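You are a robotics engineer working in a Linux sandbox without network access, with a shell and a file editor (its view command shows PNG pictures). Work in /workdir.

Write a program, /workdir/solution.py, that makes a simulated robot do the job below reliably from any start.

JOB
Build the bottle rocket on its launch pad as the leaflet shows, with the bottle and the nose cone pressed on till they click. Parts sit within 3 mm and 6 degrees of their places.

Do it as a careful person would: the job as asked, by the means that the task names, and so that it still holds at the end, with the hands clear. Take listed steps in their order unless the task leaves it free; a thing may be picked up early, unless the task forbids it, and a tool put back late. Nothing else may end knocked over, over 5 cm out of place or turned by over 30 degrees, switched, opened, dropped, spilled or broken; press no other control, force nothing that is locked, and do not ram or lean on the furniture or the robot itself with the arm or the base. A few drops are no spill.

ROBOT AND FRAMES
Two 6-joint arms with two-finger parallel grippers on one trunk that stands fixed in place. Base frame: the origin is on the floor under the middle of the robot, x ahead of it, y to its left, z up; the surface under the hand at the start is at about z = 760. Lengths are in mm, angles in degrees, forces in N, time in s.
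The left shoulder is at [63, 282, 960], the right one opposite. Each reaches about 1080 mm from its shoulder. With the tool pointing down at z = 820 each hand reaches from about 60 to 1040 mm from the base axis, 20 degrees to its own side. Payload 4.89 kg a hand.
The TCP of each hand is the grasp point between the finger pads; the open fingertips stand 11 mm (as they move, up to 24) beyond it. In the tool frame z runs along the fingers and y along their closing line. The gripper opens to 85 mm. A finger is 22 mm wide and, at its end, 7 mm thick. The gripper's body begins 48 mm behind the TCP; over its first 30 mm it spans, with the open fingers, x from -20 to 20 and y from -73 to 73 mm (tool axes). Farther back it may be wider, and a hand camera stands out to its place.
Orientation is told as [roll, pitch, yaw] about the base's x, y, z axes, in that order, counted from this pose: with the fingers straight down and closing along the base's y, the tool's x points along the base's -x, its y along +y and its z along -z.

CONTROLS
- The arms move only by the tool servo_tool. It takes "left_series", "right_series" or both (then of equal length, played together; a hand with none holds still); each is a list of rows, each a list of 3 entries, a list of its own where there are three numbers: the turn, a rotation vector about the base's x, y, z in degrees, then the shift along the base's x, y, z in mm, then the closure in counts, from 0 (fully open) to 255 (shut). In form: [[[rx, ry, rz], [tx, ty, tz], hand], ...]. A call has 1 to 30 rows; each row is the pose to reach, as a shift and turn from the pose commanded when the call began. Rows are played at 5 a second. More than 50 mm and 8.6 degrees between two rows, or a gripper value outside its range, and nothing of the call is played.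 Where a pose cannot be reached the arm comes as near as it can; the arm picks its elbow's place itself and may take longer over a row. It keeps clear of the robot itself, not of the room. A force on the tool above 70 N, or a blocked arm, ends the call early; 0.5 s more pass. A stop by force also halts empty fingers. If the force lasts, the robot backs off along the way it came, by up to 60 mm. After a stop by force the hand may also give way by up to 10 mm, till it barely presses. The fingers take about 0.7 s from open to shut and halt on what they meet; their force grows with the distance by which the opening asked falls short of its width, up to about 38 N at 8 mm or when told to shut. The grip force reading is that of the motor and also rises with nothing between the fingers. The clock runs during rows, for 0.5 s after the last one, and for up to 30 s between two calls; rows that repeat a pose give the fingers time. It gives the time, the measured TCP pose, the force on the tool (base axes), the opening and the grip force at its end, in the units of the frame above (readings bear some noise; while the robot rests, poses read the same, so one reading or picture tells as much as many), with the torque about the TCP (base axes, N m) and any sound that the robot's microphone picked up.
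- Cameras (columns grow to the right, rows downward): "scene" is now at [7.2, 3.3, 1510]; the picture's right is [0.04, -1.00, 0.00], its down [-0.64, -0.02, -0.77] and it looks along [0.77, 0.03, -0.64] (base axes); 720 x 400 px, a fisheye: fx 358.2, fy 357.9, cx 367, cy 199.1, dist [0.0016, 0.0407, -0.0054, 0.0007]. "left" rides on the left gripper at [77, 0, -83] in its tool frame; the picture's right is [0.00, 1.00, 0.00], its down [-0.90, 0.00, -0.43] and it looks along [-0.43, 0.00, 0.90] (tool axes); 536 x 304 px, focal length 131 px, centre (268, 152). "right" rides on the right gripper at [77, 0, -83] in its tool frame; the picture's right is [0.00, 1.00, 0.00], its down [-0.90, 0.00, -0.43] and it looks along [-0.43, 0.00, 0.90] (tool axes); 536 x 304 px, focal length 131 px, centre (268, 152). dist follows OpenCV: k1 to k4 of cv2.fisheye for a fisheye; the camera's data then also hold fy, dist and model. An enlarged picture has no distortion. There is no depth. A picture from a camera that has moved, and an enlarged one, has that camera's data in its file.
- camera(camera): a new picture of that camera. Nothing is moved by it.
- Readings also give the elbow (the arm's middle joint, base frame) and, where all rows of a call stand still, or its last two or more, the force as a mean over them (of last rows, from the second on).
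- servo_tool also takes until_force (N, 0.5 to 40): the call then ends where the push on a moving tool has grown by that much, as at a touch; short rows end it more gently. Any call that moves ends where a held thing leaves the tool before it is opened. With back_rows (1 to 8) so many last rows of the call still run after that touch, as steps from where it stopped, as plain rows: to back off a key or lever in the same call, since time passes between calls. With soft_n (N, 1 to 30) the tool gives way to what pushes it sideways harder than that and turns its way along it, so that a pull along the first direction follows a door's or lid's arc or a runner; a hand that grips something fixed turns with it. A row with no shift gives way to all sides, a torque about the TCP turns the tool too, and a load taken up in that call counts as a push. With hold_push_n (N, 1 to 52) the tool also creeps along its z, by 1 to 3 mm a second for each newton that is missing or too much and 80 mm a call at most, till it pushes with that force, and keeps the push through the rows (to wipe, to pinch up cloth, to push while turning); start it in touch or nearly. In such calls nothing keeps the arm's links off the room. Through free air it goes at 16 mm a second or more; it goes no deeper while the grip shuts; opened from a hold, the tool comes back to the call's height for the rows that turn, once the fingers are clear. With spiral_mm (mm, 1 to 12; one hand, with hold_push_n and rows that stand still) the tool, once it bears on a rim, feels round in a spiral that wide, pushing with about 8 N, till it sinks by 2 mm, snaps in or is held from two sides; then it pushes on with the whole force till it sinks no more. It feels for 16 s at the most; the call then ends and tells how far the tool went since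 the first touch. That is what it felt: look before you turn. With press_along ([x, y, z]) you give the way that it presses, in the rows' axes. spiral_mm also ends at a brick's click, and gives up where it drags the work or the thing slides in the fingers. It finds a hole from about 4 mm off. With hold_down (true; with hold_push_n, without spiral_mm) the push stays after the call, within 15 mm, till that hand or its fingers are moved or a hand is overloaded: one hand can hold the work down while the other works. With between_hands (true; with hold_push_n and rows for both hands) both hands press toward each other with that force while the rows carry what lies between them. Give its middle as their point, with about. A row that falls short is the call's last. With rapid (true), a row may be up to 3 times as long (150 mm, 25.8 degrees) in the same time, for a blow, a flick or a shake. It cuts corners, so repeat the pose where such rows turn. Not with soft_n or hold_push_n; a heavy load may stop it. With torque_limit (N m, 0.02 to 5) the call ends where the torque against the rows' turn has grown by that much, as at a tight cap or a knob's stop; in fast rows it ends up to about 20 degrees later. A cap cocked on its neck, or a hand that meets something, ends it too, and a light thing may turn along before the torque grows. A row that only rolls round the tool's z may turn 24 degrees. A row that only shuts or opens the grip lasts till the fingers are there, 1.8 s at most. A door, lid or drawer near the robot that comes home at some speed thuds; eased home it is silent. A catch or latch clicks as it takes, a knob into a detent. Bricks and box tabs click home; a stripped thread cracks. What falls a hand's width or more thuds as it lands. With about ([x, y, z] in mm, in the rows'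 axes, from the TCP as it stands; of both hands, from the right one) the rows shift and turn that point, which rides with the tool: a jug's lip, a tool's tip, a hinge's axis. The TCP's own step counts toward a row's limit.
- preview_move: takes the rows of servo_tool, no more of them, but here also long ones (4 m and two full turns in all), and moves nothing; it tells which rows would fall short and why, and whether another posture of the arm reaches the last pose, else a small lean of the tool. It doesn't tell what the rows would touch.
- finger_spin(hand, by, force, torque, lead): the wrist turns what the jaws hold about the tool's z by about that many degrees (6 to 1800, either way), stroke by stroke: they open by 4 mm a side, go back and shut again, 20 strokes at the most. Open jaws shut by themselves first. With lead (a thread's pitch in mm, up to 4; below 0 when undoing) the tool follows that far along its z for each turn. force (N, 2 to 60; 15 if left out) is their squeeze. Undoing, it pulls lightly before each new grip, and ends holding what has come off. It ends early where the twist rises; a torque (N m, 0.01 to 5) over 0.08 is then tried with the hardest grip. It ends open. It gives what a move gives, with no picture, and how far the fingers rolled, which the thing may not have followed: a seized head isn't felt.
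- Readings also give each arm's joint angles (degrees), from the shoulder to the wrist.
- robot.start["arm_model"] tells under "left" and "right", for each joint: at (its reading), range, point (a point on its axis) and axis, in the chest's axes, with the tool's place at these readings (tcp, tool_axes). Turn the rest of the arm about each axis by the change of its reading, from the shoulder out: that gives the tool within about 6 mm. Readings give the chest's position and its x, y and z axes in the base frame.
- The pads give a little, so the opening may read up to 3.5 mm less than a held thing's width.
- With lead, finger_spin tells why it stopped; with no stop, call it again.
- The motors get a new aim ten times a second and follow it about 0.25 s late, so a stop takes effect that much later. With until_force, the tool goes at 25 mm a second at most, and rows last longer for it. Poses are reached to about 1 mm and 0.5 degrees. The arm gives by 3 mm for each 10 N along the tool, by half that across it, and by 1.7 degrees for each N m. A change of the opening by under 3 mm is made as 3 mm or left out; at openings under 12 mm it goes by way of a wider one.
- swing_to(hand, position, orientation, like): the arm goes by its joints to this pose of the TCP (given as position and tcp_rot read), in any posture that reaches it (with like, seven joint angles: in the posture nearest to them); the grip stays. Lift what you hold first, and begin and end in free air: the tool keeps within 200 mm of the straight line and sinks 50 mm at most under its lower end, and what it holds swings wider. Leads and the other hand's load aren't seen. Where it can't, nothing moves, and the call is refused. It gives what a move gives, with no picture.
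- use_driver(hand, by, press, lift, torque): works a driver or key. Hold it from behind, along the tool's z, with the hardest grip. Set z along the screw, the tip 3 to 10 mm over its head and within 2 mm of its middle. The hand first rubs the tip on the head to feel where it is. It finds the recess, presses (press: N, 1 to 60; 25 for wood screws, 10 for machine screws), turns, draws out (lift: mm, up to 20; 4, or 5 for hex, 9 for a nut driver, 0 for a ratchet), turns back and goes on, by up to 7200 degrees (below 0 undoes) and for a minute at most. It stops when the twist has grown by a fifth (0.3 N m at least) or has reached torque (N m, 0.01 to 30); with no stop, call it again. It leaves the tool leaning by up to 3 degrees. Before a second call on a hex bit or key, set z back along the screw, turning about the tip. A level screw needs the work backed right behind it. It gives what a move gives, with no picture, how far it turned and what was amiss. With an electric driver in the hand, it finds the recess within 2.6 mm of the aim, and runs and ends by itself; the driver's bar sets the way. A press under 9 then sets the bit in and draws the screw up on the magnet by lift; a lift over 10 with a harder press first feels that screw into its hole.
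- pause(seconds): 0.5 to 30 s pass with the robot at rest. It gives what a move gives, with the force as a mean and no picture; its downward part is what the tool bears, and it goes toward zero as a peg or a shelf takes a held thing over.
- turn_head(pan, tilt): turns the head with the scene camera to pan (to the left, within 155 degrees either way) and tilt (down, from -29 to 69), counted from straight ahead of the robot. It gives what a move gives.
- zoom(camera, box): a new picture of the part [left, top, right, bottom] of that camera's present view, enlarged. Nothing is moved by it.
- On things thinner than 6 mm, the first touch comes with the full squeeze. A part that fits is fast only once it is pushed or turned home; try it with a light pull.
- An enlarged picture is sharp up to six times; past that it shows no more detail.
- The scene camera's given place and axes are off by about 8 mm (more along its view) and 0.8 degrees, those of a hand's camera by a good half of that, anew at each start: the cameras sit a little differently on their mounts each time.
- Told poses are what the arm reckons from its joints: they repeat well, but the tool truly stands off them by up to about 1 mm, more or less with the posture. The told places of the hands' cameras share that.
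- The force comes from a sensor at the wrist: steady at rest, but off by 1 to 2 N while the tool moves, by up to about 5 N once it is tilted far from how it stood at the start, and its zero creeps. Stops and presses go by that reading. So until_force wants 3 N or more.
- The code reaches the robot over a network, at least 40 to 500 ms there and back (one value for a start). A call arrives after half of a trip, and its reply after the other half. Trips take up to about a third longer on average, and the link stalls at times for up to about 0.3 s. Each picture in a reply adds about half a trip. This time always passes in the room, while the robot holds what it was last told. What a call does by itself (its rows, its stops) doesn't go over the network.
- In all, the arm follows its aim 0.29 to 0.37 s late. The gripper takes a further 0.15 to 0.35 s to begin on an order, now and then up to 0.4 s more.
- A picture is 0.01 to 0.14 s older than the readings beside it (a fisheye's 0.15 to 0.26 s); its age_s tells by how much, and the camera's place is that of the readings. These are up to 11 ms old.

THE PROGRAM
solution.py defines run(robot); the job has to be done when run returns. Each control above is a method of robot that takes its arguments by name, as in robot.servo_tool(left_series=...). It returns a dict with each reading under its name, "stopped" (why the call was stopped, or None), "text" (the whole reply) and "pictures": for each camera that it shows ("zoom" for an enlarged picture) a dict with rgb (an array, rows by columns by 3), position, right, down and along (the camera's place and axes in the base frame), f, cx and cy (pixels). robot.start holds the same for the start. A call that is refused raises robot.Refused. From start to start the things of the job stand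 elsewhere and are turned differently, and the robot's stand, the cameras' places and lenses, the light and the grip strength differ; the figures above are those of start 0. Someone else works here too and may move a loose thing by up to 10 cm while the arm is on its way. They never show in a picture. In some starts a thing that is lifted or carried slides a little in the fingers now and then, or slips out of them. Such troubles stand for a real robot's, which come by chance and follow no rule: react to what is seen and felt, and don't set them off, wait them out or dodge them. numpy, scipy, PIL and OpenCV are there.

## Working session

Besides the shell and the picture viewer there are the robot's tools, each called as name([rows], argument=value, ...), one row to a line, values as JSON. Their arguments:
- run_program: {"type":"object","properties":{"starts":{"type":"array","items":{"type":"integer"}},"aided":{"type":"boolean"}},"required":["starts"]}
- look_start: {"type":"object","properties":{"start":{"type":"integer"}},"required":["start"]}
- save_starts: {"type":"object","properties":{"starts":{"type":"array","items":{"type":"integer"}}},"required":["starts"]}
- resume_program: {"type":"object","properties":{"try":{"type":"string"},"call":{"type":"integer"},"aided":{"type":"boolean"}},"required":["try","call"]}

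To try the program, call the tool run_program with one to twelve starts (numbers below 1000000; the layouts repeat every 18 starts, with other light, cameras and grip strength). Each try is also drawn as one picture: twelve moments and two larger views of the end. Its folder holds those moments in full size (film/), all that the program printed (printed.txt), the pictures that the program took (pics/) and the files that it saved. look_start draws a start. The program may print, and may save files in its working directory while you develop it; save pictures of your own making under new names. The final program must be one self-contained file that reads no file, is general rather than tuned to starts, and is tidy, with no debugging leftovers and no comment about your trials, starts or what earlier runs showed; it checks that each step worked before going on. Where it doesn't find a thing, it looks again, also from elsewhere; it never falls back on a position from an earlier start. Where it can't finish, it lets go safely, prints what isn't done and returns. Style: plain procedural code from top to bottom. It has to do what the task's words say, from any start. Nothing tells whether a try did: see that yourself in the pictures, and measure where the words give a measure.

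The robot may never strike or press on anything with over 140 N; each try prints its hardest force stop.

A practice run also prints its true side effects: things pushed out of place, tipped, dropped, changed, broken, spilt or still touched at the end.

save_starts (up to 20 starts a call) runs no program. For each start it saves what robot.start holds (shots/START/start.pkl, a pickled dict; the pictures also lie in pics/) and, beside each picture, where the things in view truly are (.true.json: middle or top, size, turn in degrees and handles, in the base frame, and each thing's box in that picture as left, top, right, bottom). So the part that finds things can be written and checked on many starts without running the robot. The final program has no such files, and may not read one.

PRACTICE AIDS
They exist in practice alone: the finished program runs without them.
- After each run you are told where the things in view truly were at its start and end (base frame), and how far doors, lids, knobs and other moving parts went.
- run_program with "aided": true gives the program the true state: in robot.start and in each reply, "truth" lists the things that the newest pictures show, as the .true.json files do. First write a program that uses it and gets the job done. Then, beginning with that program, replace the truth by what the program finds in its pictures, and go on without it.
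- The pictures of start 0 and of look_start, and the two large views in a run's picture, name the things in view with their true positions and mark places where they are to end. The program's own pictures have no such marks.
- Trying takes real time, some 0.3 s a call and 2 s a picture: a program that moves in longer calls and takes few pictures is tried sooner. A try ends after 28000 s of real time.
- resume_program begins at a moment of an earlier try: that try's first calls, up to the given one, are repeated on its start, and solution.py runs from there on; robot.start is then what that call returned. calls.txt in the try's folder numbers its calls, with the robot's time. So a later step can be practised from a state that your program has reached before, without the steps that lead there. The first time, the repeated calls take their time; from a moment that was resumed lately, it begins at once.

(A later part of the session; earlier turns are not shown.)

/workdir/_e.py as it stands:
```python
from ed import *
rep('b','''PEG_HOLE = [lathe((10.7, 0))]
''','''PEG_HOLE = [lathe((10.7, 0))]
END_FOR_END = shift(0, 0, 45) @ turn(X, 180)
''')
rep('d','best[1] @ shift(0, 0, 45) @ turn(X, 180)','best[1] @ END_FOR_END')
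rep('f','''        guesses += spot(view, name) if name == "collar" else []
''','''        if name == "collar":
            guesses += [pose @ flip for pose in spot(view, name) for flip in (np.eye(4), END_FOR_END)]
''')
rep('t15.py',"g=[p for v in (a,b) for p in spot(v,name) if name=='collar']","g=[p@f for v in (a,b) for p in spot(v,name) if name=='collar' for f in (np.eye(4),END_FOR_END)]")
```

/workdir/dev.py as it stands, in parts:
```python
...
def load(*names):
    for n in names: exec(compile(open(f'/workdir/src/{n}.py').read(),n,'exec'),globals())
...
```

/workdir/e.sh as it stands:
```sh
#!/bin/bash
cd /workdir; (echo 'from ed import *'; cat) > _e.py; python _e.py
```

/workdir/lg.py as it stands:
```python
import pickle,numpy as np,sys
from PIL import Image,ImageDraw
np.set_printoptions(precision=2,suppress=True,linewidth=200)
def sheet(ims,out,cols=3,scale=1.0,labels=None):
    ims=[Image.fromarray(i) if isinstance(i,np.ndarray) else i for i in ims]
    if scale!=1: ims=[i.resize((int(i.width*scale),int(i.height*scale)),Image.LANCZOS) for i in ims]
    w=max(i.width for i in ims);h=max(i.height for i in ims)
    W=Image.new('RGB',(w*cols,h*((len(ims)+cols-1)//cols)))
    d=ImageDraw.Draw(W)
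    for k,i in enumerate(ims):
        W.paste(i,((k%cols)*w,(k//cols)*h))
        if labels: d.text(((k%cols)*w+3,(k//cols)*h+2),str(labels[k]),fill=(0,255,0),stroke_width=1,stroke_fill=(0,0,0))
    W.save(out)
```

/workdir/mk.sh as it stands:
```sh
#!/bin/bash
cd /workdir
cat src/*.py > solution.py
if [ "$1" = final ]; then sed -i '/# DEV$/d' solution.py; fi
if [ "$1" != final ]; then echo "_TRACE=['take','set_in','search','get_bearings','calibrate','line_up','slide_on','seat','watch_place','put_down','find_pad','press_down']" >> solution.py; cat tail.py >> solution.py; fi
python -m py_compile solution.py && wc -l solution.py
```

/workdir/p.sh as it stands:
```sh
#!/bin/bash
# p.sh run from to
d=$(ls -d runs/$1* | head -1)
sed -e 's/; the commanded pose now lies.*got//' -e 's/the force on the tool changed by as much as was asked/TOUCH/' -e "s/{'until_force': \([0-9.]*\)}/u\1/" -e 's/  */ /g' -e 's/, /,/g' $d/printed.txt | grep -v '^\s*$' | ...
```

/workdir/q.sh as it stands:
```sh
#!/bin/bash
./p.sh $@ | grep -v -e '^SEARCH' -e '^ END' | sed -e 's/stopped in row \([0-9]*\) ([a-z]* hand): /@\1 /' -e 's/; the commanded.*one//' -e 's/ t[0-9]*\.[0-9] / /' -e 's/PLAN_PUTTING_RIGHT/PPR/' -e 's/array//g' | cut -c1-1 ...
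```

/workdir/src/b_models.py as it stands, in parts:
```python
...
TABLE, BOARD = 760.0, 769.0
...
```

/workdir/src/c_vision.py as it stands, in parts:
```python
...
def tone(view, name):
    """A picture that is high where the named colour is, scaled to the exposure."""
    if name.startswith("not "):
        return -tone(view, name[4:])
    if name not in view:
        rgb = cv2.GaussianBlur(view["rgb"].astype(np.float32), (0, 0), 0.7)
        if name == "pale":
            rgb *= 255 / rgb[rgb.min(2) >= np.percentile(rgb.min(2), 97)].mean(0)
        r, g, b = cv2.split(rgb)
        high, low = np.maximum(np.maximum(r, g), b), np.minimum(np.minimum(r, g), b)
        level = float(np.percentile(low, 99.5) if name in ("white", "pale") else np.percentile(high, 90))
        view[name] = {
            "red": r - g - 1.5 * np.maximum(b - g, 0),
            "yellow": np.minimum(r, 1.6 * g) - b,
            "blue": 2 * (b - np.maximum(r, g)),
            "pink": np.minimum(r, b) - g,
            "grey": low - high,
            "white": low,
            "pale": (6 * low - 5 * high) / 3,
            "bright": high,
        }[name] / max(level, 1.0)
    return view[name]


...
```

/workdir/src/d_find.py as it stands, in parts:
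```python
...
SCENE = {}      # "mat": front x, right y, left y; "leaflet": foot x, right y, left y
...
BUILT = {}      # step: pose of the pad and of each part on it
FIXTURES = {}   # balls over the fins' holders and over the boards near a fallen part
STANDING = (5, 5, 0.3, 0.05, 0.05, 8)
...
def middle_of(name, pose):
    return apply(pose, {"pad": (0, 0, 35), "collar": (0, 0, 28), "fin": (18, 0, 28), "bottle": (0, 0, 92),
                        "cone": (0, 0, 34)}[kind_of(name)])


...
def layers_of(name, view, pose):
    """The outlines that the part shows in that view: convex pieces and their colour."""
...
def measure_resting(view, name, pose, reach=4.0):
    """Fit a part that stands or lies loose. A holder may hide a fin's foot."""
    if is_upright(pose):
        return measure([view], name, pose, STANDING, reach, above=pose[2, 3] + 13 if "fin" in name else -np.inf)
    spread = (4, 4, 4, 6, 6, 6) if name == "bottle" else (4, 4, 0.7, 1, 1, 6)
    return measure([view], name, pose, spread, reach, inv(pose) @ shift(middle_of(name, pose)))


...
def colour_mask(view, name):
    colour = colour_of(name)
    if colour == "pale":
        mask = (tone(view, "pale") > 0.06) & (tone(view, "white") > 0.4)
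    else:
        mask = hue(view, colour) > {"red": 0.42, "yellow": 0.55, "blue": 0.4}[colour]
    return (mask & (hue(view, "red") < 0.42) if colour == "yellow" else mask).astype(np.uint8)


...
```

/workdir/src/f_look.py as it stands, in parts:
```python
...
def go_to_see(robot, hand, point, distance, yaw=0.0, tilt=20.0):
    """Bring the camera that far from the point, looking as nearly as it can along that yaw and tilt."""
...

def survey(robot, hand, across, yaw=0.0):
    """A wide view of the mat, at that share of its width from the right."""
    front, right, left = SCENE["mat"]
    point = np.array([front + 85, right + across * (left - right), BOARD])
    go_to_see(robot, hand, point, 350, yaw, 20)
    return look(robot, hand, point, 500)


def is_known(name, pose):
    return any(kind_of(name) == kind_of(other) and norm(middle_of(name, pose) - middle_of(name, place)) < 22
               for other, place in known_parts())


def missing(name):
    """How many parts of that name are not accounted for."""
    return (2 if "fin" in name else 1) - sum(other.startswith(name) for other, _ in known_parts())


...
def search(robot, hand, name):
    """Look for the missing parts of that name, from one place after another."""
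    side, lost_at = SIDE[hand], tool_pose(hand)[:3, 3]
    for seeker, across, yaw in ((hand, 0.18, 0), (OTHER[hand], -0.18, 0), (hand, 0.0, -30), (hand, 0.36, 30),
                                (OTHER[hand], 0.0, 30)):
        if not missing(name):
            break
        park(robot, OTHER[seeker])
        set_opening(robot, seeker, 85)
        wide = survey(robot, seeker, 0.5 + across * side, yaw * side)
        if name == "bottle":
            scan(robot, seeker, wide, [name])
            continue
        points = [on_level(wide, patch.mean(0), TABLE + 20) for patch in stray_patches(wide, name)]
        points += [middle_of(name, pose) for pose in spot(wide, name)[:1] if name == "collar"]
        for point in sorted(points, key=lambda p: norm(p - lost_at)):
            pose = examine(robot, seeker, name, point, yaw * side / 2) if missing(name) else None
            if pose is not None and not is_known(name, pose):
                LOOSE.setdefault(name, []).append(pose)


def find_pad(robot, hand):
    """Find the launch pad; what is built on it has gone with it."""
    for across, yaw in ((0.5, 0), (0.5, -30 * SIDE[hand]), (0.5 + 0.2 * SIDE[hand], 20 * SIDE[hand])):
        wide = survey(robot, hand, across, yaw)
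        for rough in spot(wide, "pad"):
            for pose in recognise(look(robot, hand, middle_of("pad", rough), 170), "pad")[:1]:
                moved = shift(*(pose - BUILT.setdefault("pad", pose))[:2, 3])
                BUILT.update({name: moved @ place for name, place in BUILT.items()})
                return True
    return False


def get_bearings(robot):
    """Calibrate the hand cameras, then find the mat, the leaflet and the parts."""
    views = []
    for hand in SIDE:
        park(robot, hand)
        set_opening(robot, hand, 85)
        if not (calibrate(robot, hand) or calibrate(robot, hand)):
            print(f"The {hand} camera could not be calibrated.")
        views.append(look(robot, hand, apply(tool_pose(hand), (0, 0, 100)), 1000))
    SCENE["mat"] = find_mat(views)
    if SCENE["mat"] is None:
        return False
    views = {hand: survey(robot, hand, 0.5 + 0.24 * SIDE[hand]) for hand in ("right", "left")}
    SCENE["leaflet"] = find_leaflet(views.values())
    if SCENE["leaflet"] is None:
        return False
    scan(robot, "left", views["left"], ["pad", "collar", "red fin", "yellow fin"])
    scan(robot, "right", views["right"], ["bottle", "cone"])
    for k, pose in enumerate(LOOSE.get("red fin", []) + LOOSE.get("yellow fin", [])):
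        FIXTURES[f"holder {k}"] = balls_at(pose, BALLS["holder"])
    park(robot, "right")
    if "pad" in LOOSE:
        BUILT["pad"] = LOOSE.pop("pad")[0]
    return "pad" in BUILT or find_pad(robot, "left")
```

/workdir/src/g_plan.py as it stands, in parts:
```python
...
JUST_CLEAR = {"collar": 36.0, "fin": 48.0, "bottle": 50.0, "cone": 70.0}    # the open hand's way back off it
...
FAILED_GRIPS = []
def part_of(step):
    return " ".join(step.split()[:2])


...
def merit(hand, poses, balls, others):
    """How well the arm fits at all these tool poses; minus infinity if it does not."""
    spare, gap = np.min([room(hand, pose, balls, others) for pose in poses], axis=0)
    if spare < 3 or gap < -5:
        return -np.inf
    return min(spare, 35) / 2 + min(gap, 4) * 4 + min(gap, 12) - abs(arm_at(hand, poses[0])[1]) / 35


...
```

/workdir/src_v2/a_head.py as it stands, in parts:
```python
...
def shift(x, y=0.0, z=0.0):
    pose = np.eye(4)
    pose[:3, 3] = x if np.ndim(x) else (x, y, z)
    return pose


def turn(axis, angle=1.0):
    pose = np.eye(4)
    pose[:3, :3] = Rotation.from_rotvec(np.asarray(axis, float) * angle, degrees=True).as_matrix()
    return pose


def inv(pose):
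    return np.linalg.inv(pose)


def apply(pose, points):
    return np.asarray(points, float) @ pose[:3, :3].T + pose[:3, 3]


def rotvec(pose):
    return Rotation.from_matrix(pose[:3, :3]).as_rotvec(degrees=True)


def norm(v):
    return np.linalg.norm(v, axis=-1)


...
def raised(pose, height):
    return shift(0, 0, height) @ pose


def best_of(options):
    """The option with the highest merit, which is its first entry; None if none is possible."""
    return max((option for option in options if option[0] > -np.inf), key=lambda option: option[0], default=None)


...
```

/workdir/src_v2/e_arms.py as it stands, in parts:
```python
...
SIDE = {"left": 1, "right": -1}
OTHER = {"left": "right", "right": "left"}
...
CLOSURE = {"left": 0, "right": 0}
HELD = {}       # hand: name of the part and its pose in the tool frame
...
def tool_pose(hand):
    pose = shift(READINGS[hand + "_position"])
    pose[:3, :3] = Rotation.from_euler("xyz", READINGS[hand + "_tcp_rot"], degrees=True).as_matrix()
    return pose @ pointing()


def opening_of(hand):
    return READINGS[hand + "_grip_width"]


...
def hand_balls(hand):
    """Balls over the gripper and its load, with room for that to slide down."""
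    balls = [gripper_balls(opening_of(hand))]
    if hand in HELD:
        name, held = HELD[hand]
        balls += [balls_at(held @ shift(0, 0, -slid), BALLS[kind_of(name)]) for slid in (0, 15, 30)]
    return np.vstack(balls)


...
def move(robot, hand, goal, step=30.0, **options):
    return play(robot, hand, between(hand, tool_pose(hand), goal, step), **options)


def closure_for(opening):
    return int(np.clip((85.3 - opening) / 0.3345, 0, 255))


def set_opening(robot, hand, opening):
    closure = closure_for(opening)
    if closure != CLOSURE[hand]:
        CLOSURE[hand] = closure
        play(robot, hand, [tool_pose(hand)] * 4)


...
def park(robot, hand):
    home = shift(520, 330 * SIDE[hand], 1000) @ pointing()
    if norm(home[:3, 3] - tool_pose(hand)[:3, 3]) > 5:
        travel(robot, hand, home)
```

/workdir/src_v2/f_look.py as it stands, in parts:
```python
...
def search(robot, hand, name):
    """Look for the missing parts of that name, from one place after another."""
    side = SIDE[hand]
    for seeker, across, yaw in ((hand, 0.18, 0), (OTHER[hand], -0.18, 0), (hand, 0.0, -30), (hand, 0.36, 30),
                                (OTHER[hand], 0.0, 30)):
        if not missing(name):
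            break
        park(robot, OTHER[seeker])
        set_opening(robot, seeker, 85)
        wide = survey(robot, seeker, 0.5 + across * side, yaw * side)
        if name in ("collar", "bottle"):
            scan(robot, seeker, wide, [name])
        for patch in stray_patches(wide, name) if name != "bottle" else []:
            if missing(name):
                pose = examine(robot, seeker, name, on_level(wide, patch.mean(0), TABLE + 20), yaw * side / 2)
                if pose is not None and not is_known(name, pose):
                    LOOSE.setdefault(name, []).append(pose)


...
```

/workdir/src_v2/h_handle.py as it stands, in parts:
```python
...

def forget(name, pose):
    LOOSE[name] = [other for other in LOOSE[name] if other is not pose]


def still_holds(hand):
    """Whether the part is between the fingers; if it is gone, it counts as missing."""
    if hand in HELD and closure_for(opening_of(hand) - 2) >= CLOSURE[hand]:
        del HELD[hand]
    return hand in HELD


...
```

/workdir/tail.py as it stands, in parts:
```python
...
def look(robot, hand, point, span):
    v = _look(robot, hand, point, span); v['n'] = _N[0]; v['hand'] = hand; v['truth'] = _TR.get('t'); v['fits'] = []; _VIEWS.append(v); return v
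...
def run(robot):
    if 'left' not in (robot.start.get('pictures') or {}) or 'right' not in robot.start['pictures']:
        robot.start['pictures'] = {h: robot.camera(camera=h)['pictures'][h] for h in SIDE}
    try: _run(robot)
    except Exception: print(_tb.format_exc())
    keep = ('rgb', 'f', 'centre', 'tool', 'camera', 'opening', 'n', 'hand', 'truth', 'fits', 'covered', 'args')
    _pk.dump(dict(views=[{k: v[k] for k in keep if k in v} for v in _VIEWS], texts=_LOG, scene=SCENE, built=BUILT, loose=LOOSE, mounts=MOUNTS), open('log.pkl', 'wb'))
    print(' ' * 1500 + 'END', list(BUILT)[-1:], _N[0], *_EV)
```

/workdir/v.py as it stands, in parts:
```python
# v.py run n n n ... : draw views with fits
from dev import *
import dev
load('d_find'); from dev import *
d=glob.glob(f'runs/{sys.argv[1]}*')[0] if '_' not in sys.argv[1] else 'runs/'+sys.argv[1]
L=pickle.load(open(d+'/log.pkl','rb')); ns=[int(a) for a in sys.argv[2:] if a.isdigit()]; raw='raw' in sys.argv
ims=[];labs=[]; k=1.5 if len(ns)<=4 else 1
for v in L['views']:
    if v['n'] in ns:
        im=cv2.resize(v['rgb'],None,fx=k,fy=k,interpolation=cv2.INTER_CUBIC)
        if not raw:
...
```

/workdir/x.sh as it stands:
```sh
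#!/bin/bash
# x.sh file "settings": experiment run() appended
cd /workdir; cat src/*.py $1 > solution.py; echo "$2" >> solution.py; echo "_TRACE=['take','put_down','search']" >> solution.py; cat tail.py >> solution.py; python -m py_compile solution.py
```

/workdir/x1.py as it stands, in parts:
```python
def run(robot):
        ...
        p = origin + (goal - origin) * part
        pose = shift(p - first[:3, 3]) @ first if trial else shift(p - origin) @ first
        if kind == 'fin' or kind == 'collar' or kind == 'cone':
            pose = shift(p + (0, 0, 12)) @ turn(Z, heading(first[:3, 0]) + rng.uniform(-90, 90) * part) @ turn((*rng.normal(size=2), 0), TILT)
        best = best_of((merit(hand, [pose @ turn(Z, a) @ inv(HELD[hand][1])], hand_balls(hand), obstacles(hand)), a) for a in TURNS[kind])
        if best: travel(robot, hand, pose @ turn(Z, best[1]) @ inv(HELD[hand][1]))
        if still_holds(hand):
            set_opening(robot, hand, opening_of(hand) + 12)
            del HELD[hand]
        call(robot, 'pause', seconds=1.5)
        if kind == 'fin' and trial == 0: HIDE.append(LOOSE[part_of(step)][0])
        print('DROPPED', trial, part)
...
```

```bash
cd /workdir; f(){ ./q.sh $1 $2 $3 | grep -e fallen# -e 'see#' -e TOUCH -e PPR -e 'PLAN_STEP.*((' -e TAKE -e held -e TRAVEL | cut -c1-135; echo; }; f 023_start13 30 60; f 023_start13 190 206;  f 023_start14 52 275 | head -48; f 023_start6 95 106
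```

```text
 fallen#35 collar [686.3 96.9 786.7 -10.4 89.6] ny0.70 share 0.62 err[-0.6 -1.3 -0.1 -0.4] tilt90
PPR left collar -> (([-4.9,4.9,29.8]),([ 0.5,-0.5,-0.6]),52.6)
 see#41 collar [687. 96.9 786.7 -10.5 89.4] moved[0.8 0. 0. ] share 0.49 err[ 0.2 -1.2 -0.1 -0.5] tilt90
TAKE left collar 52.6 -> False
 fallen#47 collar [686.3 97. 786.7 -10.3 89.6] ny0.70 share 0.59 err[-0.6 -1.2 -0.1 -0.3] tilt90
PPR left collar -> (([-3.7,3.7,31.4]),([ 0.4,-0.4,-0.8]),52.6)
 see#53 collar [687.1 98.2 787.7 -9.5 90.4] moved[0.9 1.3 0.9] share 0.88 err[0.3 0.1 0.5 0.5] tilt90
 see#56 collar [687.1 97.9 787.7 -8.9 91. ] moved[-0.1 -0.3 0.1] share 0.83 err[ 0.2 -0.2 0.3 1.1] tilt90
TAKE left collar 52.6 -> True

 fallen#195 collar [625.1 110.6 786.7 -91.2 89.4] ny0.70 share 0.61 err[-1.4 0.9 -0.1 -1.2] tilt90
PPR left collar -> (([-5.8,5.8,27.8]),([ 0.6,-0.6,-0.4]),52.6)
 see#201 collar [625.7 109.5 786.7 -90.9 89.4] moved[ 0.6 -1.1 0. ] share 0.59 err[-0.8 -0.4 -0.1 -0.9] tilt90
 see#204 collar [626. 109.7 786.8 -91.3 89.3] moved[0.4 0.2 0.1] share 0.52 err[-0.4 -0.1 0. -1.3] tilt90
TAKE left collar 52.6 -> False

 fallen#57 collar [788.9 129.9 795.7 129.7 89.9] ny0.71 share 0.56 err[ 2.3 -0.8 -0.3 0.7] tilt90
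PPR left collar -> (([44.9,-0. ,22. ]),([-1.,0.,0.]),15.8)
 see#64 collar [787.3 130.7 796.2 129. 90.4] moved[-1.6 0.8 0.5] share 0.89 err[ 0.7 -0. 0. 0. ] tilt90
 see#67 collar [787.7 130.8 795.8 128.9 90.5] moved[ 0.4 0.1 -0.3] share 0.45 err[ 1.1 0.1 -0.4 -0.1] tilt90
TAKE left collar 15.8 -> False
 fallen#73 collar [789. 130.2 795.6 -50.3 89.9] ny-0.71 share 0.60 err[ 2.3 -0.5 -0.3 0.7] tilt90
PPR left collar -> (([-44.9,-0. ,22. ]),([1.,0.,0.]),15.8)
 see#79 collar [788.1 131.7 795.7 -49.8 89.8] moved[-0.9 1.6 0.1] share 0.94 err[ 1.3 1.2 -0.2 1.2] tilt90
 see#82 collar [787.7 131.2 795.3 -49.5 89.7] moved[-0.4 -0.6 -0.4] share 0.93 err[ 0.9 0.7 -0.5 1.5] tilt90
TAKE left collar 15.8 -> True
 held#89 collar [614.4 111.2 836.6 90.4 90. ] moved[0.1 0.2 0.1] share 0.87 err[-0.1 0.1 -0.3 0.4] tilt90
 #91 l n19 u3 p[593.1,77.3,818.0] r[-45.1,-0.8,179.8] F[-1.0,-1.2,0.5] w16.0/37 @13 TOUCH 
 fallen#139 collar [615.4 110.8 786.3 -90.5 90.1] ny0.71 share 0.78 err[-0.1 0.1 -0.8 0.5] tilt90
PPR left collar -> (([-4.9,4.9,29.8]),([ 0.5,-0.5,-0.6]),52.6)
 see#146 collar [615.8 110.2 787. -89.4 90.3] moved[ 0.4 -0.6 0.7] share 0.33 err[ 0.3 -0.9 -0.1 1.6] tilt90
TAKE left collar 52.6 -> False
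 fallen#193 collar [615.5 110.8 786.2 -90.6 90.1] ny0.71 share 0.76 err[-0. -0. -0.9 0.4] tilt90
PPR left collar -> (([ 3.7,3.7,31.4]),([-0.4,-0.4,-0.8]),52.6)
 see#201 collar [615.7 109.7 785.4 -91. 90.2] moved[ 0.2 -1. -0.8] share 0.78 err[ 0.2 -0.9 -1.7 -0. ] tilt90
 see#204 collar [615.9 109.9 785.8 -90.8 90. ] moved[0.2 0.2 0.4] share 0.81 err[ 0.4 -0.7 -1.1 0.2] tilt90
TAKE left collar 52.6 -> True
 held#210 collar [656.2 109.3 809.5 0.2 1.9] moved[-0.5 -0.3 -0.5] share 0.74 err[ 0.7 -0.1 -0. 0.2] tilt1
 #212 l n19 u3 p[660.5,113.4,792.6] r[0.0,-32.9,-135.4] F[-0.8,0.0,0.2] w52.4/32 @14 TOUCH 
 fallen#260 collar [656.5 110.4 760. -0.2 0. ] ny-0.00 share 0.96 err[ 0.5 0.4 0.5 -0.2] tilt0
PLAN_STEP left collar -> (([ 0.,0.,36.]),0)
 see#267 collar [657.4 110. 760. -0.2 0. ] moved[ 0.9 -0.5 -0. ] share 0.90 err[ 1.4 -0. 0.5 -0.2] tilt0
 see#270 collar [656.9 110.1 759.9 -0.3 0. ] moved[-0.5 0.2 -0.1] share 0.78 err[ 0.9 0.1 0.4 -0.3] tilt0
TAKE left collar 58.7 -> True

 fallen#98 collar [776. 53.3 786.7 -95. 89.9] ny0.71 share 0.69 err[ 0.6 0.2 -0.2 0. ] tilt90
PPR left collar -> (([-4.9,4.9,29.8]),([ 0.5,-0.5,-0.6]),52.6)
 see#104 collar [775.9 52.4 787.5 -94.7 90.3] moved[-0.1 -0.8 0.7] share 0.46 err[ 0.5 -0.6 0.3 0.3] tilt90
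TAKE left collar 52.6 -> False
```

```bash
cd /workdir; cat > t17.py <<'EOF'
from dev import *
load('d_find'); from dev import *
import dev
R=[]
for d in sorted(glob.glob('runs/02[123]*')):
    L=pickle.load(open(d+'/log.pkl','rb'))
    for v in L['views']:
        for name,p0,p,s in v['fits'][:1]:
            T=[t for t in v['truth'] or [] if t['name']=='fin collar']
            if name!='collar' or not T or not 60<T[0]['tilt']<120 or layers_of(name,v,p)[0][1]!='pale' or norm(apply(p,(0,0,22.5))-T[0]['centre'])>4: continue
            rgb=cv2.GaussianBlur(v['rgb'].astype(np.float32),(0,0),.7); rgb/=rgb[rgb.min(2)>=np.percentile(rgb.min(2),97)].mean(0); lo,hi=rgb.min(2),rgb.max(2); r=[]
            for k,sc in ((0,1),(.5,1),(1,1),(2,1.5),(3,2),(5,3)):
                v['pale']=(lo-k*(hi-lo))/sc
                q,s=measure_resting(v,name,shift(2,-2,0)@p); _,s0=measure_resting(v,name,shift(18,14,0)@p); r.append((s,norm(apply(q,(0,0,22.5))-T[0]['centre']),s0))
            R.append(r)
R=np.array(R); print(len(R))
for j,n in enumerate(('share','err','false')): print(n); print(np.percentile(R[:,:,j],[0,10,50,90,100],axis=0))
EOF
python t17.py
```

```text
79
share
[[0.46 0.47 0.36 0.37 0.35 0.36]
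 [0.75 0.75 0.75 0.56 0.56 0.56]
 [0.93 0.94 0.94 0.94 0.94 0.94]
 [0.99 0.99 0.99 0.99 0.99 0.99]
 [1.   1.   1.   1.   1.   1.  ]]
err
[[0.39 0.38 0.38 0.39 0.4  0.35]
 [0.63 0.6  0.6  0.6  0.62 0.63]
 [1.43 1.43 1.43 1.43 1.44 1.44]
 [2.55 2.46 2.48 2.5  2.49 2.51]
 [5.31 5.16 3.58 5.65 5.62 5.54]]
false
[[0.03 0.03 0.04 0.02 0.01 0.01]
 [0.11 0.12 0.12 0.09 0.07 0.05]
 [0.19 0.2  0.19 0.19 0.18 0.15]
 [0.34 0.36 0.36 0.3  0.31 0.29]
 [0.47 0.46 0.46 0.46 0.45 0.46]]
```

```bash
cd /workdir; ./e.sh <<'EOF'
rep('c','''        if name == "pale":
''','''        if name in ("pale", "colourless"):
''','''            "pale": (6 * low - 5 * high) / 3,
''','''            "pale": 2 * low - high,
            "colourless": 6 * low - 5 * high,
''','''if name in ("white", "pale") else np''','''if name in ("white", "pale", "colourless") else np''')
rep('d','''(tone(view, "pale") > 0.06)''','''(tone(view, "colourless") > 0.18)''',
'''FIXTURES = {} ''','''LAST_SEEN = {}  # name: where such a part was last seen or felt
FIXTURES = {} ''')
cut('f','def survey','def is_known','''def on_mat(across):
    """The point of the mat at that share of its width from the right."""
    front, right, left = SCENE["mat"]
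    return np.array([front + 85, right + across * (left - right), BOARD])


def survey(robot, hand, point, yaw=0.0):
    """A wide view about the point."""
    go_to_see(robot, hand, point, 350, yaw, 20)
    return look(robot, hand, point, 500)


''')
cut('f','    side, lost_at = SIDE','        if name == "bottle":','''    side = SIDE[hand]
    own, far = on_mat(0.5 + 0.2 * side), on_mat(0.5 - 0.2 * side)
    lost_at = np.r_[LAST_SEEN.get(name, own)[:2], BOARD]
    for seeker, middle, yaw in ((hand, lost_at, 0), (hand, own, 30), (hand, on_mat(0.5) - 220 * X, 0),
                                (OTHER[hand], far, 0), (hand, on_mat(0.5), -30), (OTHER[hand], lost_at, 30)):
        if not missing(name):
            break
        park(robot, OTHER[seeker])
        set_opening(robot, seeker, 85)
        wide = survey(robot, seeker, middle, yaw * side)
''')
rep('f','wide = survey(robot, hand, across, yaw)','wide = survey(robot, hand, on_mat(across), yaw)',
'survey(robot, hand, 0.5 + 0.24 * SIDE[hand])','survey(robot, hand, on_mat(0.5 + 0.24 * SIDE[hand]))')
rep('h','''def forget(name, pose):
''','''def forget(name, pose):
    LAST_SEEN[name] = middle_of(name, pose)
''','''    if hand in HELD and closure_for(opening_of(hand) - 2) >= CLOSURE[hand]:
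        del HELD[hand]
''','''    if hand in HELD:
        LAST_SEEN[HELD[hand][0]] = tool_pose(hand)[:3, 3]
        if closure_for(opening_of(hand) - 2) >= CLOSURE[hand]:
            del HELD[hand]
''')
rep('x1.py',"            del HELD[hand]\n","            LAST_SEEN[part_of(step)] = tool_pose(hand)[:3, 3]; del HELD[hand]\n")
rep('tail.py',"' ' * 1500 + 'END'","'.' + ' ' * 2400 + 'END'")
EOF
./x.sh x1.py "TEST='cone'; TRIALS=4; TILT=15; SEED=0"
```

```text
(no output)
```

run_program(starts=[13,14,6], aided=true)

```text
start 13: the program ran to its end; ended at 337 s after 157 calls; force stops 0; side effects: none; picture: runs/024_start13/film.png
truly, at the start (base frame, mm): launch pad middle [757.0, -19.0, 802.0], turned -101.0 degrees; fin collar middle [717.0, 205.0, 791.0], turned -90.0 degrees; rocket fin middle [802.0, 265.0, 800.0], turned 0.0 degrees; rocket fin middle [802.0, 225.0, 800.0], turned 0.0 degrees; rocket fin middle [802.0, 185.0, 800.0], turned 0.0 degrees; rocket fin middle [802.0, 145.0, 800.0], turned 0.0 degrees; rocket bottle middle [835.0, -206.0, 794.0], turned 32.0 degrees; nose cone middle [728.0, -167.0, 805.0], turned -90.0 degrees; short bottle sleeve middle [725.0, 405.0, 804.0], turned -90.0 degrees; rocket second parts board middle [760.0, -205.0, 772.0], turned -90.0 degrees; rocket first parts board middle [760.0, 205.0, 770.0], turned -90.0 degrees; glue gun switch middle [765.0, -416.0, 846.0], turned to -12.0 degrees (shut -12.0, open 12.0); tall bottle sleeve middle [725.0, 535.0, 817.0], turned -90.0 degrees; plain bank tube middle [855.0, 410.0, 810.0], turned -90.0 degrees; hot glue stick middle [765.0, -486.0, 865.0], turned 0.0 degrees; hot glue gun middle [765.0, -446.0, 815.0], turned 90.0 degrees
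truly, at the end (base frame, mm): launch pad middle [756.0, -19.0, 802.0], turned -101.0 degrees; fin collar middle [717.0, 205.0, 791.0], turned -90.0 degrees; rocket fin middle [802.0, 265.0, 800.0], turned 0.0 degrees; rocket fin middle [802.0, 225.0, 800.0], turned 0.0 degrees; rocket fin middle [802.0, 185.0, 800.0], turned 0.0 degrees; rocket fin middle [802.0, 145.0, 800.0], turned 0.0 degrees; rocket bottle middle [839.0, -208.0, 794.0], turned 30.0 degrees; nose cone middle [855.0, -62.0, 786.0], turned -144.0 degrees; leaflet middle [975.0, -38.0, 893.0], turned -90.0 degrees; rocket second parts board middle [760.0, -205.0, 772.0], turned -90.0 degrees; coin dish middle [935.0, -360.0, 768.0], turned -90.0 degrees; short bottle sleeve middle [725.0, 405.0, 804.0], turned -90.0 degrees; rocket first parts board middle [760.0, 205.0, 770.0], turned -90.0 degrees; glue gun switch middle [765.0, -416.0, 846.0], turned to -12.0 degrees (shut -12.0, open 12.0); tall bottle sleeve middle [725.0, 535.0, 817.0], turned -90.0 degrees; hot glue stick middle [877.0, -445.0, 813.0], turned 61.0 degrees
truly, parts that move: glue gun switch turns from -12 (shut) to 12 (open) degrees: -12 at the start, -12 to -12 on the way, -12 at the end; glue gun trigger slides from 0 (shut) to 10 (open) mm: -0 at the start, -0 to -0 on the way, -0 at the end
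                                                                                                                                                                                                                                                                                                                                                                                                                                                                                                                                                                                                                                                                                                                                                                                                                                                                                                                                                                                                                                                                                                                                                                                                                                                                                                                                                                                                                                                                                                                                                                                                                                                                                                                                                                                                                                                                                                                                                                                                                                                                                                                                                                                                                                                                                                                                                                                                                                                                        END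 ['bottle'] 157 [ok1#28] thud#30 [ok1#49] take!#67 take!#82 take!#97 take!#112 take!#127 take!#142 take!#157 [FAIL7#157]

start 14: the program ran to its end; ended at 81 s after 49 calls; force stops 0; side effects: rocket nose on the floor; picture: runs/024_start14/film.png
truly, at the start (base frame, mm): launch pad middle [772.0, -51.0, 802.0], turned -83.0 degrees; fin collar middle [762.0, 131.0, 791.0], turned 31.0 degrees; rocket fin middle [858.0, 196.0, 800.0], turned -10.0 degrees; rocket fin middle [851.0, 156.0, 800.0], turned -10.0 degrees; rocket fin middle [844.0, 117.0, 800.0], turned -10.0 degrees; rocket fin middle [837.0, 77.0, 800.0], turned -10.0 degrees; rocket bottle middle [859.0, -248.0, 794.0], turned -124.0 degrees; nose cone middle [775.0, -246.0, 805.0], turned -85.0 degrees; short bottle sleeve middle [775.0, 355.0, 804.0], turned -90.0 degrees; rocket first parts board middle [806.0, 144.0, 770.0], turned -100.0 degrees
truly, at the end (base frame, mm): launch pad middle [772.0, -51.0, 802.0], turned -83.0 degrees; fin collar middle [762.0, 131.0, 791.0], turned 31.0 degrees; rocket fin middle [858.0, 196.0, 800.0], turned -10.0 degrees; rocket fin middle [851.0, 156.0, 800.0], turned -10.0 degrees; rocket fin middle [844.0, 117.0, 800.0], turned -10.0 degrees; rocket fin middle [837.0, 77.0, 800.0], turned -10.0 degrees; rocket bottle middle [870.0, -236.0, 795.0], turned 34.0 degrees; nose cone middle [232.0, 159.0, 26.0], turned 26.0 degrees; short bottle sleeve middle [775.0, 355.0, 804.0], turned -90.0 degrees; tall bottle sleeve middle [775.0, 485.0, 817.0], turned -90.0 degrees; glue gun switch middle [815.0, -466.0, 846.0], turned to -12.0 degrees (shut -12.0, open 12.0); rocket second parts board middle [810.0, -281.0, 772.0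], turned -85.0 degrees; hot glue stick middle [815.0, -536.0, 865.0], turned 0.0 degrees; hot glue gun middle [815.0, -496.0, 815.0], turned 90.0 degrees; glue gun trigger middle [815.0, -505.0, 804.0], slid to -0.0 (shut 0.0, open 10.0); rocket first parts board middle [806.0, 144.0, 770.0], turned -100.0 degrees
truly, parts that move: glue gun switch turns from -12 (shut) to 12 (open) degrees: -12 at the start, -12 to -12 on the way, -12 at the end; glue gun trigger slides from 0 (shut) to 10 (open) mm: -0 at the start, -0 to -0 on the way, -0 at the end
, -0.6, -0.8] w85.2/0  
PLAN_STEP right cone -> None
.                                                                                                                                                                                                                                                                                                                                                                                                                                                                                                                                                                                                                                                                                                                                                                                                                                                                                                                                                                                                                                                                                                                                                                                                                                                                                                                                                                                                                                                                                                                                                                                                                                                                                                                                                                                                                                                     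                                                                                                                                                                                                                                                                                                                                                                                                                                                                                                                                                                                                                                           END ['bottle'] 49 [ok1#29] thud#31 [FAIL1#49]

start 6: the program ran to its end; ended at 350 s after 190 calls; force stops 0; side effects: rocket nose is still touched; picture: runs/024_start6/film.png
truly, at the start (base frame, mm): launch pad middle [867.0, 30.0, 802.0], turned -84.0 degrees; fin collar middle [811.0, 176.0, 791.0], turned 139.0 degrees; rocket fin middle [891.0, 301.0, 800.0], turned 1.0 degrees; rocket fin middle [892.0, 262.0, 800.0], turned 1.0 degrees; rocket fin middle [893.0, 222.0, 800.0], turned 1.0 degrees; rocket fin middle [894.0, 182.0, 800.0], turned 1.0 degrees; rocket bottle middle [830.0, -212.0, 794.0], turned 81.0 degrees; nose cone middle [828.0, -117.0, 805.0], turned -90.0 degrees; glue gun switch middle [865.0, -366.0, 846.0], turned to -12.0 degrees (shut -12.0, open 12.0); hot glue stick middle [865.0, -436.0, 865.0], turned 0.0 degrees; hot glue gun middle [865.0, -396.0, 815.0], turned 90.0 degrees; rocket second parts board middle [860.0, -155.0, 772.0], turned -90.0 degrees; hot glue stick middle [977.0, -395.0, 813.0], turned 61.0 degrees; short bottle sleeve middle [825.0, 455.0, 804.0], turned -90.0 degrees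; rocket first parts board middle [851.0, 240.0, 770.0], turned -89.0 degrees; hot glue stick middle [995.0, -426.0, 813.0], turned 180.0 degrees
truly, at the end (base frame, mm): launch pad middle [867.0, 30.0, 802.0], turned -84.0 degrees; fin collar middle [811.0, 176.0, 791.0], turned 139.0 degrees; rocket fin middle [891.0, 301.0, 800.0], turned 1.0 degrees; rocket fin middle [892.0, 262.0, 800.0], turned 1.0 degrees; rocket fin middle [893.0, 222.0, 800.0], turned 1.0 degrees; rocket fin middle [894.0, 182.0, 800.0], turned 1.0 degrees; rocket bottle middle [830.0, -212.0, 794.0], turned 81.0 degrees; nose cone middle [719.0, -22.0, 846.0], turned 168.0 degrees; rocket second parts board middle [860.0, -155.0, 772.0], turned -90.0 degrees; rocket first parts board middle [851.0, 240.0, 770.0], turned -89.0 degrees; leaflet middle [1072.0, 11.0, 893.0], turned -90.0 degrees; glue gun switch middle [865.0, -366.0, 846.0], turned to -12.0 degrees (shut -12.0, open 12.0); short bottle sleeve middle [825.0, 455.0, 804.0], turned -90.0 degrees; hot glue gun middle [865.0, -396.0, 815.0], turned 90.0 degrees; coin dish middle [1035.0, -310.0, 768.0], turned -90.0 degrees; tall bottle sleeve middle [825.0, 585.0, 817.0], turned -90.0 degrees
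truly, parts that move: glue gun switch turns from -12 (shut) to 12 (open) degrees: -12 at the start, -12 to -12 on the way, -12 at the end; glue gun trigger slides from 0 (shut) to 10 (open) mm: -0 at the start, -0 to -0 on the way, -0 at the end
 57.1 -> True
.                                                                                                                                                                                                                                                                                                                                                                                                                                                                                                                                                                                                                                                                                                                                                                                                                                                                                                                                                                                                                                                                                                                                                                                                                                                                                                                                                                                                                                                                                                                                                                                                                                                                                                                                                                                                                                                                                                                                                                                                                                                                                                                                                                                                                         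                                                                                                                                                                                                                                                                       END ['bottle'] 190 [ok1#28] con10#52 [ok2#75] [ok2#122] [ok2#167] thud#170 [ok1#190]
```

```bash
cd /workdir; sed -i "s/' ' \* 2400/' ' * 3000/" tail.py; ./q.sh 024_start13 50 84 | cut -c1-140;  python v.py 024_start13 55 57 59 63 66
```

```text
 #50 r n19 p[724.7,-157.6,884.5] r[1.9,-22.0,9.8] F[-0.8,-1.2,1.1] w57.2/24 
 #51 r n5 p[724.6,-157.5,884.6] r[1.9,-22.0,9.7] F[-0.8,-0.4,1.1] w69.6/0 
 #52 r n0 {'seconds': 1.5} p[724.6,-157.5,884.6] r[1.9,-22.0,9.7] F[-0.6,-0.9,0.6] w69.6/0 
DROPPED 1 0.07347376728937799
 #53 r n5 p[724.6,-157.5,884.6] r[1.9,-22.0,9.7] F[-0.9,-0.3,0.6] w85.2/0 
 #54 r n7 p[701.4,-157.4,1038.1] r[0.3,-15.0,0.2] F[-0.6,-0.7,0.5] w85.2/0 
 #56 r n8 p[861.9,-53.5,954.7] r[-0.4,-17.2,-44.9] F[-0.7,-0.4,1.0] w85.2/0 
 #58 r n16 p[873.4,-38.6,917.9] r[0.3,-17.0,44.8] F[-0.5,-0.6,1.3] w85.2/0 
 rest [1.0,1.1,0.6]
 fallen#57 cone [841.4 -28.4 793.4 11.3 100.5] ny0.73 share 0.88 err[0. 1.5 0.8 0. ] tilt99
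PLAN_STEP right cone -> (([ 0.,0.,23.]),60)
 #60 r n5 p[873.4,-38.6,918.0] r[0.3,-17.0,44.7] F[-0.3,-0.7,1.4] w75.2/0 
 #61 r n18 p[833.2,-126.0,859.3] r[34.4,36.6,-52.4] F[0.7,0.6,1.3] w75.2/0 
 #62 r n5 u6 p[839.4,-101.0,835.6] r[34.4,36.6,-52.3] F[-0.3,0.1,2.2] w75.2/0 
 see#63 cone [842.1 -28.9 793.7 11.9 99.3] moved[ 0.7 -0.5 0.4] share 1.00 err[0.5 0.8 1.9 0. ] tilt99
 #64 r n2 p[839.6,-98.9,836.3] r[33.5,35.1,-53.4] F[-0.5,-0.6,2.2] w75.2/0 
 #65 r n15 u5 p[848.6,-58.0,797.5] r[34.0,35.4,-53.1] F[2.3,-0.2,1.4] w75.2/0 @14 TOUCH 
 see#66 cone [842.9 -28.4 793.4 11.6 99.1] moved[ 0.8 0.5 -0.3] share 1.00 err[-0. 0.1 1.8 0. ] tilt99
 #67 r n8 p[838.5,-102.0,838.2] r[33.9,35.4,-53.2] F[0.1,0.3,1.3] w75.2/0 
TAKE right cone 57.1 -> False
 #68 r n5 p[838.6,-102.0,838.3] r[33.9,35.4,-53.2] F[0.5,0.1,1.6] w85.2/0 
 #69 r n14 p[829.4,-59.7,1037.8] r[0.1,-15.0,-0.3] F[-0.4,0.6,0.9] w85.2/0 
 #71 r n8 p[858.0,-55.8,954.9] r[0.0,-17.2,-44.9] F[-0.5,-0.2,1.3] w85.2/0 
 #73 r n14 p[858.5,-50.0,954.6] r[0.2,-16.8,44.9] F[-0.6,0.0,0.7] w85.2/0 
 rest [1.0,1.1,0.61]
 fallen#72 cone [842.8 -28.2 793.6 19. 100. ] ny0.98 share 0.97 err[0. 0.6 1.3 0. ] tilt99
PLAN_STEP right cone -> (([ 0.,0.,23.]),60)
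 #75 r n5 p[858.4,-49.9,954.6] r[-0.2,-17.1,45.0] F[-1.0,0.6,1.2] w75.2/0 
 #76 r n19 p[840.4,-123.9,863.4] r[28.5,37.3,-55.8] F[0.5,-0.3,1.3] w75.2/0 
 #77 r n5 u6 p[843.8,-98.8,838.7] r[28.5,37.2,-55.7] F[0.1,-0.6,1.7] w75.2/0 
 see#78 cone [842.9 -28.8 793.8 18.8 99.4] moved[ 0.1 -0.6 0.3] share 1.00 err[ 0. -0.1 2. 0. ] tilt99
 #79 r n2 p[845.0,-97.4,837.6] r[28.1,36.8,-56.0] F[-0.2,-0.2,1.4] w75.2/0 
 #80 r n15 u5 p[850.0,-58.4,799.4] r[28.2,36.8,-55.9] F[1.4,0.2,1.5] w75.2/0 @14 TOUCH 
 see#81 cone [843.2 -28.6 793.6 18.8 99.2] moved[ 0.3 0.2 -0.2] share 1.00 err[0.3 0. 1.9 0. ] tilt99
 #82 r n7 p[843.8,-101.5,841.7] r[27.8,36.5,-56.2] F[0.0,0.3,0.8] w75.2/0 
TAKE right cone 57.1 -> False
 #83 r n5 p[843.7,-101.3,841.7] r[27.8,36.5,-56.2] F[0.0,0.6,1.3] w85.2/0 
 #84 r n14 p[830.8,-59.8,1037.8] r[0.2,-14.6,-0.4] F[-0.7,-0.1,0.5] w85.2/0 
```

View /workdir/o.png

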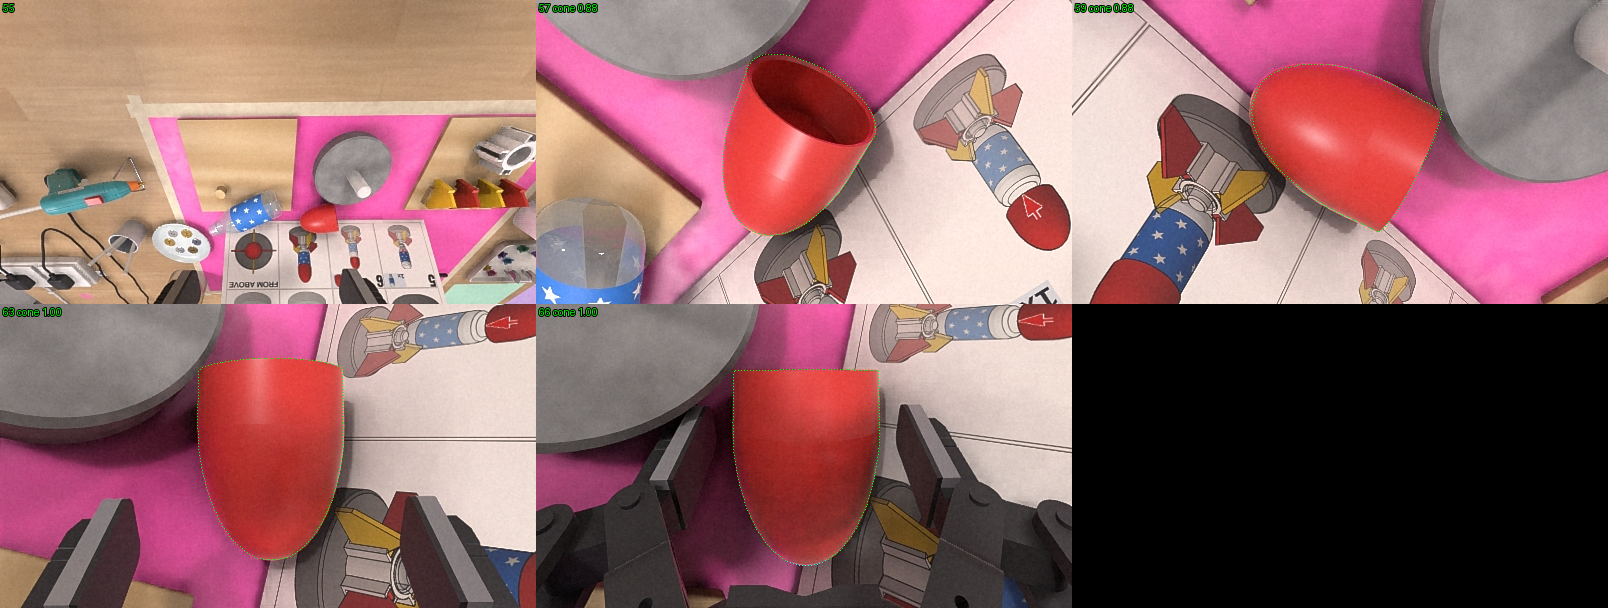

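```bash
cd /workdir; ./e.sh <<'EOF'
cut('g','        if tool[2, 2] < -0.15:','    return best_of(options)\n\n\ndef best_turn','''        failures = sum(norm((tool - bad)[:3, 3]) < 15 and norm(rotvec(inv(bad) @ tool)) < 25 for bad in FAILED_GRIPS)
        if tool[2, 2] < -0.15 and failures < 3:
            way = [tool, tool @ shift(0, 0, -30), tool @ shift(0, 0, -JUST_CLEAR[kind] - 25), raised(tool, 60)]
            ease = merit(hand, way, balls, others) - 20 * abs(tool[2, 1]) - 25 * failures
            options.append((ease, turn(Z, angle) @ grip))
''')
rep('h','''        move(robot, hand, pose @ grip, 5, until_force=5)
''','''        if move(robot, hand, pose @ grip, 5, until_force=5) and kind != "fin":
            grip = grip @ shift(0, 0, max((inv(pose @ grip) @ tool_pose(hand))[2, 3], -9))
''')
EOF
./mk.sh
```

```text
1597 solution.py
```

run_program(starts=[11,13,14,15,16,17,0,4,6,7,8,12], aided=true)

```text
start 11: the program ran to its end; ended at 507 s after 238 calls; force stops 0; side effects: none; picture: runs/025_start11/film.png
truly, at the start (base frame, mm): launch pad middle [789.0, 117.0, 802.0], turned -90.0 degrees; fin collar middle [716.0, 266.0, 791.0], turned 101.0 degrees; rocket fin middle [802.0, 346.0, 800.0], turned 1.0 degrees; rocket fin middle [803.0, 306.0, 800.0], turned 1.0 degrees; rocket fin middle [803.0, 266.0, 800.0], turned 1.0 degrees; rocket fin middle [804.0, 226.0, 800.0], turned 1.0 degrees; rocket bottle middle [802.0, -74.0, 794.0], turned -146.0 degrees; nose cone middle [726.0, -94.0, 805.0], turned -90.0 degrees; glue gun switch middle [765.0, -316.0, 846.0], turned to -12.0 degrees (shut -12.0, open 12.0); short bottle sleeve middle [725.0, 505.0, 804.0], turned -90.0 degrees; hot glue stick middle [765.0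, -386.0, 865.0], turned 0.0 degrees; rocket first parts board middle [761.0, 286.0, 770.0], turned -89.0 degrees; hot glue gun middle [765.0, -346.0, 815.0], turned 90.0 degrees; rocket second parts board middle [758.0, -132.0, 772.0], turned -90.0 degrees; glue gun trigger middle [765.0, -355.0, 804.0], slid to -0.0 (shut 0.0, open 10.0); tall bottle sleeve middle [725.0, 635.0, 817.0], turned -90.0 degrees
truly, at the end (base frame, mm): launch pad middle [789.0, 117.0, 802.0], turned -90.0 degrees; fin collar middle [790.0, 117.0, 812.0], turned 88.0 degrees; rocket fin middle [791.0, 164.0, 824.0], turned 88.0 degrees; rocket fin middle [742.0, 118.0, 824.0], turned 178.0 degrees; rocket fin middle [788.0, 69.0, 824.0], turned -92.0 degrees; rocket fin middle [837.0, 115.0, 824.0], turned -2.0 degrees; rocket bottle middle [790.0, 117.0, 892.0], turned -126.0 degrees; nose cone middle [790.0, 117.0, 979.0], turned -77.0 degrees; glue gun switch middle [765.0, -316.0, 846.0], turned to -12.0 degrees (shut -12.0, open 12.0); hot glue gun middle [765.0, -346.0, 815.0], turned 90.0 degrees; glue gun trigger middle [765.0, -355.0, 804.0], slid to -0.0 (shut 0.0, open 10.0); short bottle sleeve middle [725.0, 505.0, 804.0], turned -90.0 degrees; rocket first parts board middle [761.0, 286.0, 770.0], turned -89.0 degrees; rocket second parts board middle [758.0, -132.0, 772.0], turned -90.0 degrees; hot glue stick middle [877.0, -345.0, 813.0], turned 61.0 degrees; tall bottle sleeve middle [725.0, 635.0, 817.0], turned -90.0 degrees
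truly, parts that move: glue gun switch turns from -12 (shut) to 12 (open) degrees: -12 at the start, -12 to -12 on the way, -12 at the end; glue gun trigger slides from 0 (shut) to 10 (open) mm: -0 at the start, -0 to -0 on the way, -0 at the end
                                                                                                                                                                                                                                                                                                                                                                                                                                                                                                                                                                                                                                                                                                                                                                                                                                                                                                                                                                                                                                                                                                                                                                                                                                                                                                                                                                                                                                                                                                                                                                                                                                                                                                                                                                                                                                                                                                                                                                                                                                                                                                                                                                                                                                        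                                                                                                                                                                                                                                                                                                                         END ['cone'] 238 snap#198 snap#233

start 13: the program ran to its end; ended at 541 s after 257 calls; force stops 0; side effects: none; picture: runs/025_start13/film.png
truly, at the start (base frame, mm): launch pad middle [757.0, -19.0, 802.0], turned -101.0 degrees; fin collar middle [717.0, 205.0, 791.0], turned -90.0 degrees; rocket fin middle [802.0, 265.0, 800.0], turned 0.0 degrees; rocket fin middle [802.0, 225.0, 800.0], turned 0.0 degrees; rocket fin middle [802.0, 185.0, 800.0], turned 0.0 degrees; rocket fin middle [802.0, 145.0, 800.0], turned 0.0 degrees; rocket bottle middle [835.0, -206.0, 794.0], turned 32.0 degrees; nose cone middle [728.0, -167.0, 805.0], turned -90.0 degrees; short bottle sleeve middle [725.0, 405.0, 804.0], turned -90.0 degrees; rocket second parts board middle [760.0, -205.0, 772.0], turned -90.0 degrees; rocket first parts board middle [760.0, 205.0, 770.0], turned -90.0 degrees; glue gun switch middle [765.0, -416.0, 846.0], turned to -12.0 degrees (shut -12.0, open 12.0); tall bottle sleeve middle [725.0, 535.0, 817.0], turned -90.0 degrees; plain bank tube middle [855.0, 410.0, 810.0], turned -90.0 degrees; hot glue stick middle [765.0, -486.0, 865.0], turned 0.0 degrees; hot glue gun middle [765.0, -446.0, 815.0], turned 90.0 degrees
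truly, at the end (base frame, mm): launch pad middle [759.0, -19.0, 802.0], turned -101.0 degrees; fin collar middle [759.0, -19.0, 812.0], turned -86.0 degrees; rocket fin middle [756.0, 29.0, 824.0], turned 94.0 degrees; rocket fin middle [711.0, -22.0, 824.0], turned -176.0 degrees; rocket fin middle [762.0, -67.0, 824.0], turned -86.0 degrees; rocket fin middle [807.0, -16.0, 824.0], turned 4.0 degrees; rocket bottle middle [759.0, -19.0, 892.0], turned -129.0 degrees; nose cone middle [759.0, -19.0, 979.0], turned -86.0 degrees; short bottle sleeve middle [725.0, 405.0, 804.0], turned -90.0 degrees; glue gun switch middle [765.0, -416.0, 846.0], turned to -12.0 degrees (shut -12.0, open 12.0); hot glue gun middle [765.0, -446.0, 815.0], turned 90.0 degrees; tall bottle sleeve middle [725.0, 535.0, 817.0], turned -90.0 degrees; rocket second parts board middle [760.0, -205.0, 772.0], turned -90.0 degrees; rocket first parts board middle [760.0, 205.0, 770.0], turned -90.0 degrees; plain bank tube middle [855.0, 410.0, 810.0], turned -90.0 degrees; hot glue stick middle [877.0, -445.0, 813.0], turned 61.0 degrees
truly, parts that move: glue gun switch turns from -12 (shut) to 12 (open) degrees: -12 at the start, -12 to -12 on the way, -12 at the end; glue gun trigger slides from 0 (shut) to 10 (open) mm: -0 at the start, -0 to -0 on the way, -0 at the end
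                                                                                                                                                                                                                                                                                                                                                                                                                                                                                                                                                                                                                                                                                                                                                                                                                                                                                                                                                                                                                                                                                                                                                                                                                                                                                                                                                                                                                                                                                                                                                                                                                                                                                                                                                                                                                                                                                                                                                                                                                                                                                                                                                                                                                                                                                                                                                                                                                                                                                                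                         END ['cone'] 257 col11#33 spiral#70 spiral#129 snap#205 take!#214 snap#252

start 14: the program ran to its end; ended at 421 s after 241 calls; force stops 0; side effects: none; picture: runs/025_start14/film.png
truly, at the start (base frame, mm): launch pad middle [772.0, -51.0, 802.0], turned -83.0 degrees; fin collar middle [762.0, 131.0, 791.0], turned 31.0 degrees; rocket fin middle [858.0, 196.0, 800.0], turned -10.0 degrees; rocket fin middle [851.0, 156.0, 800.0], turned -10.0 degrees; rocket fin middle [844.0, 117.0, 800.0], turned -10.0 degrees; rocket fin middle [837.0, 77.0, 800.0], turned -10.0 degrees; rocket bottle middle [859.0, -248.0, 794.0], turned -124.0 degrees; nose cone middle [775.0, -246.0, 805.0], turned -85.0 degrees; short bottle sleeve middle [775.0, 355.0, 804.0], turned -90.0 degrees; rocket first parts board middle [806.0, 144.0, 770.0], turned -100.0 degrees
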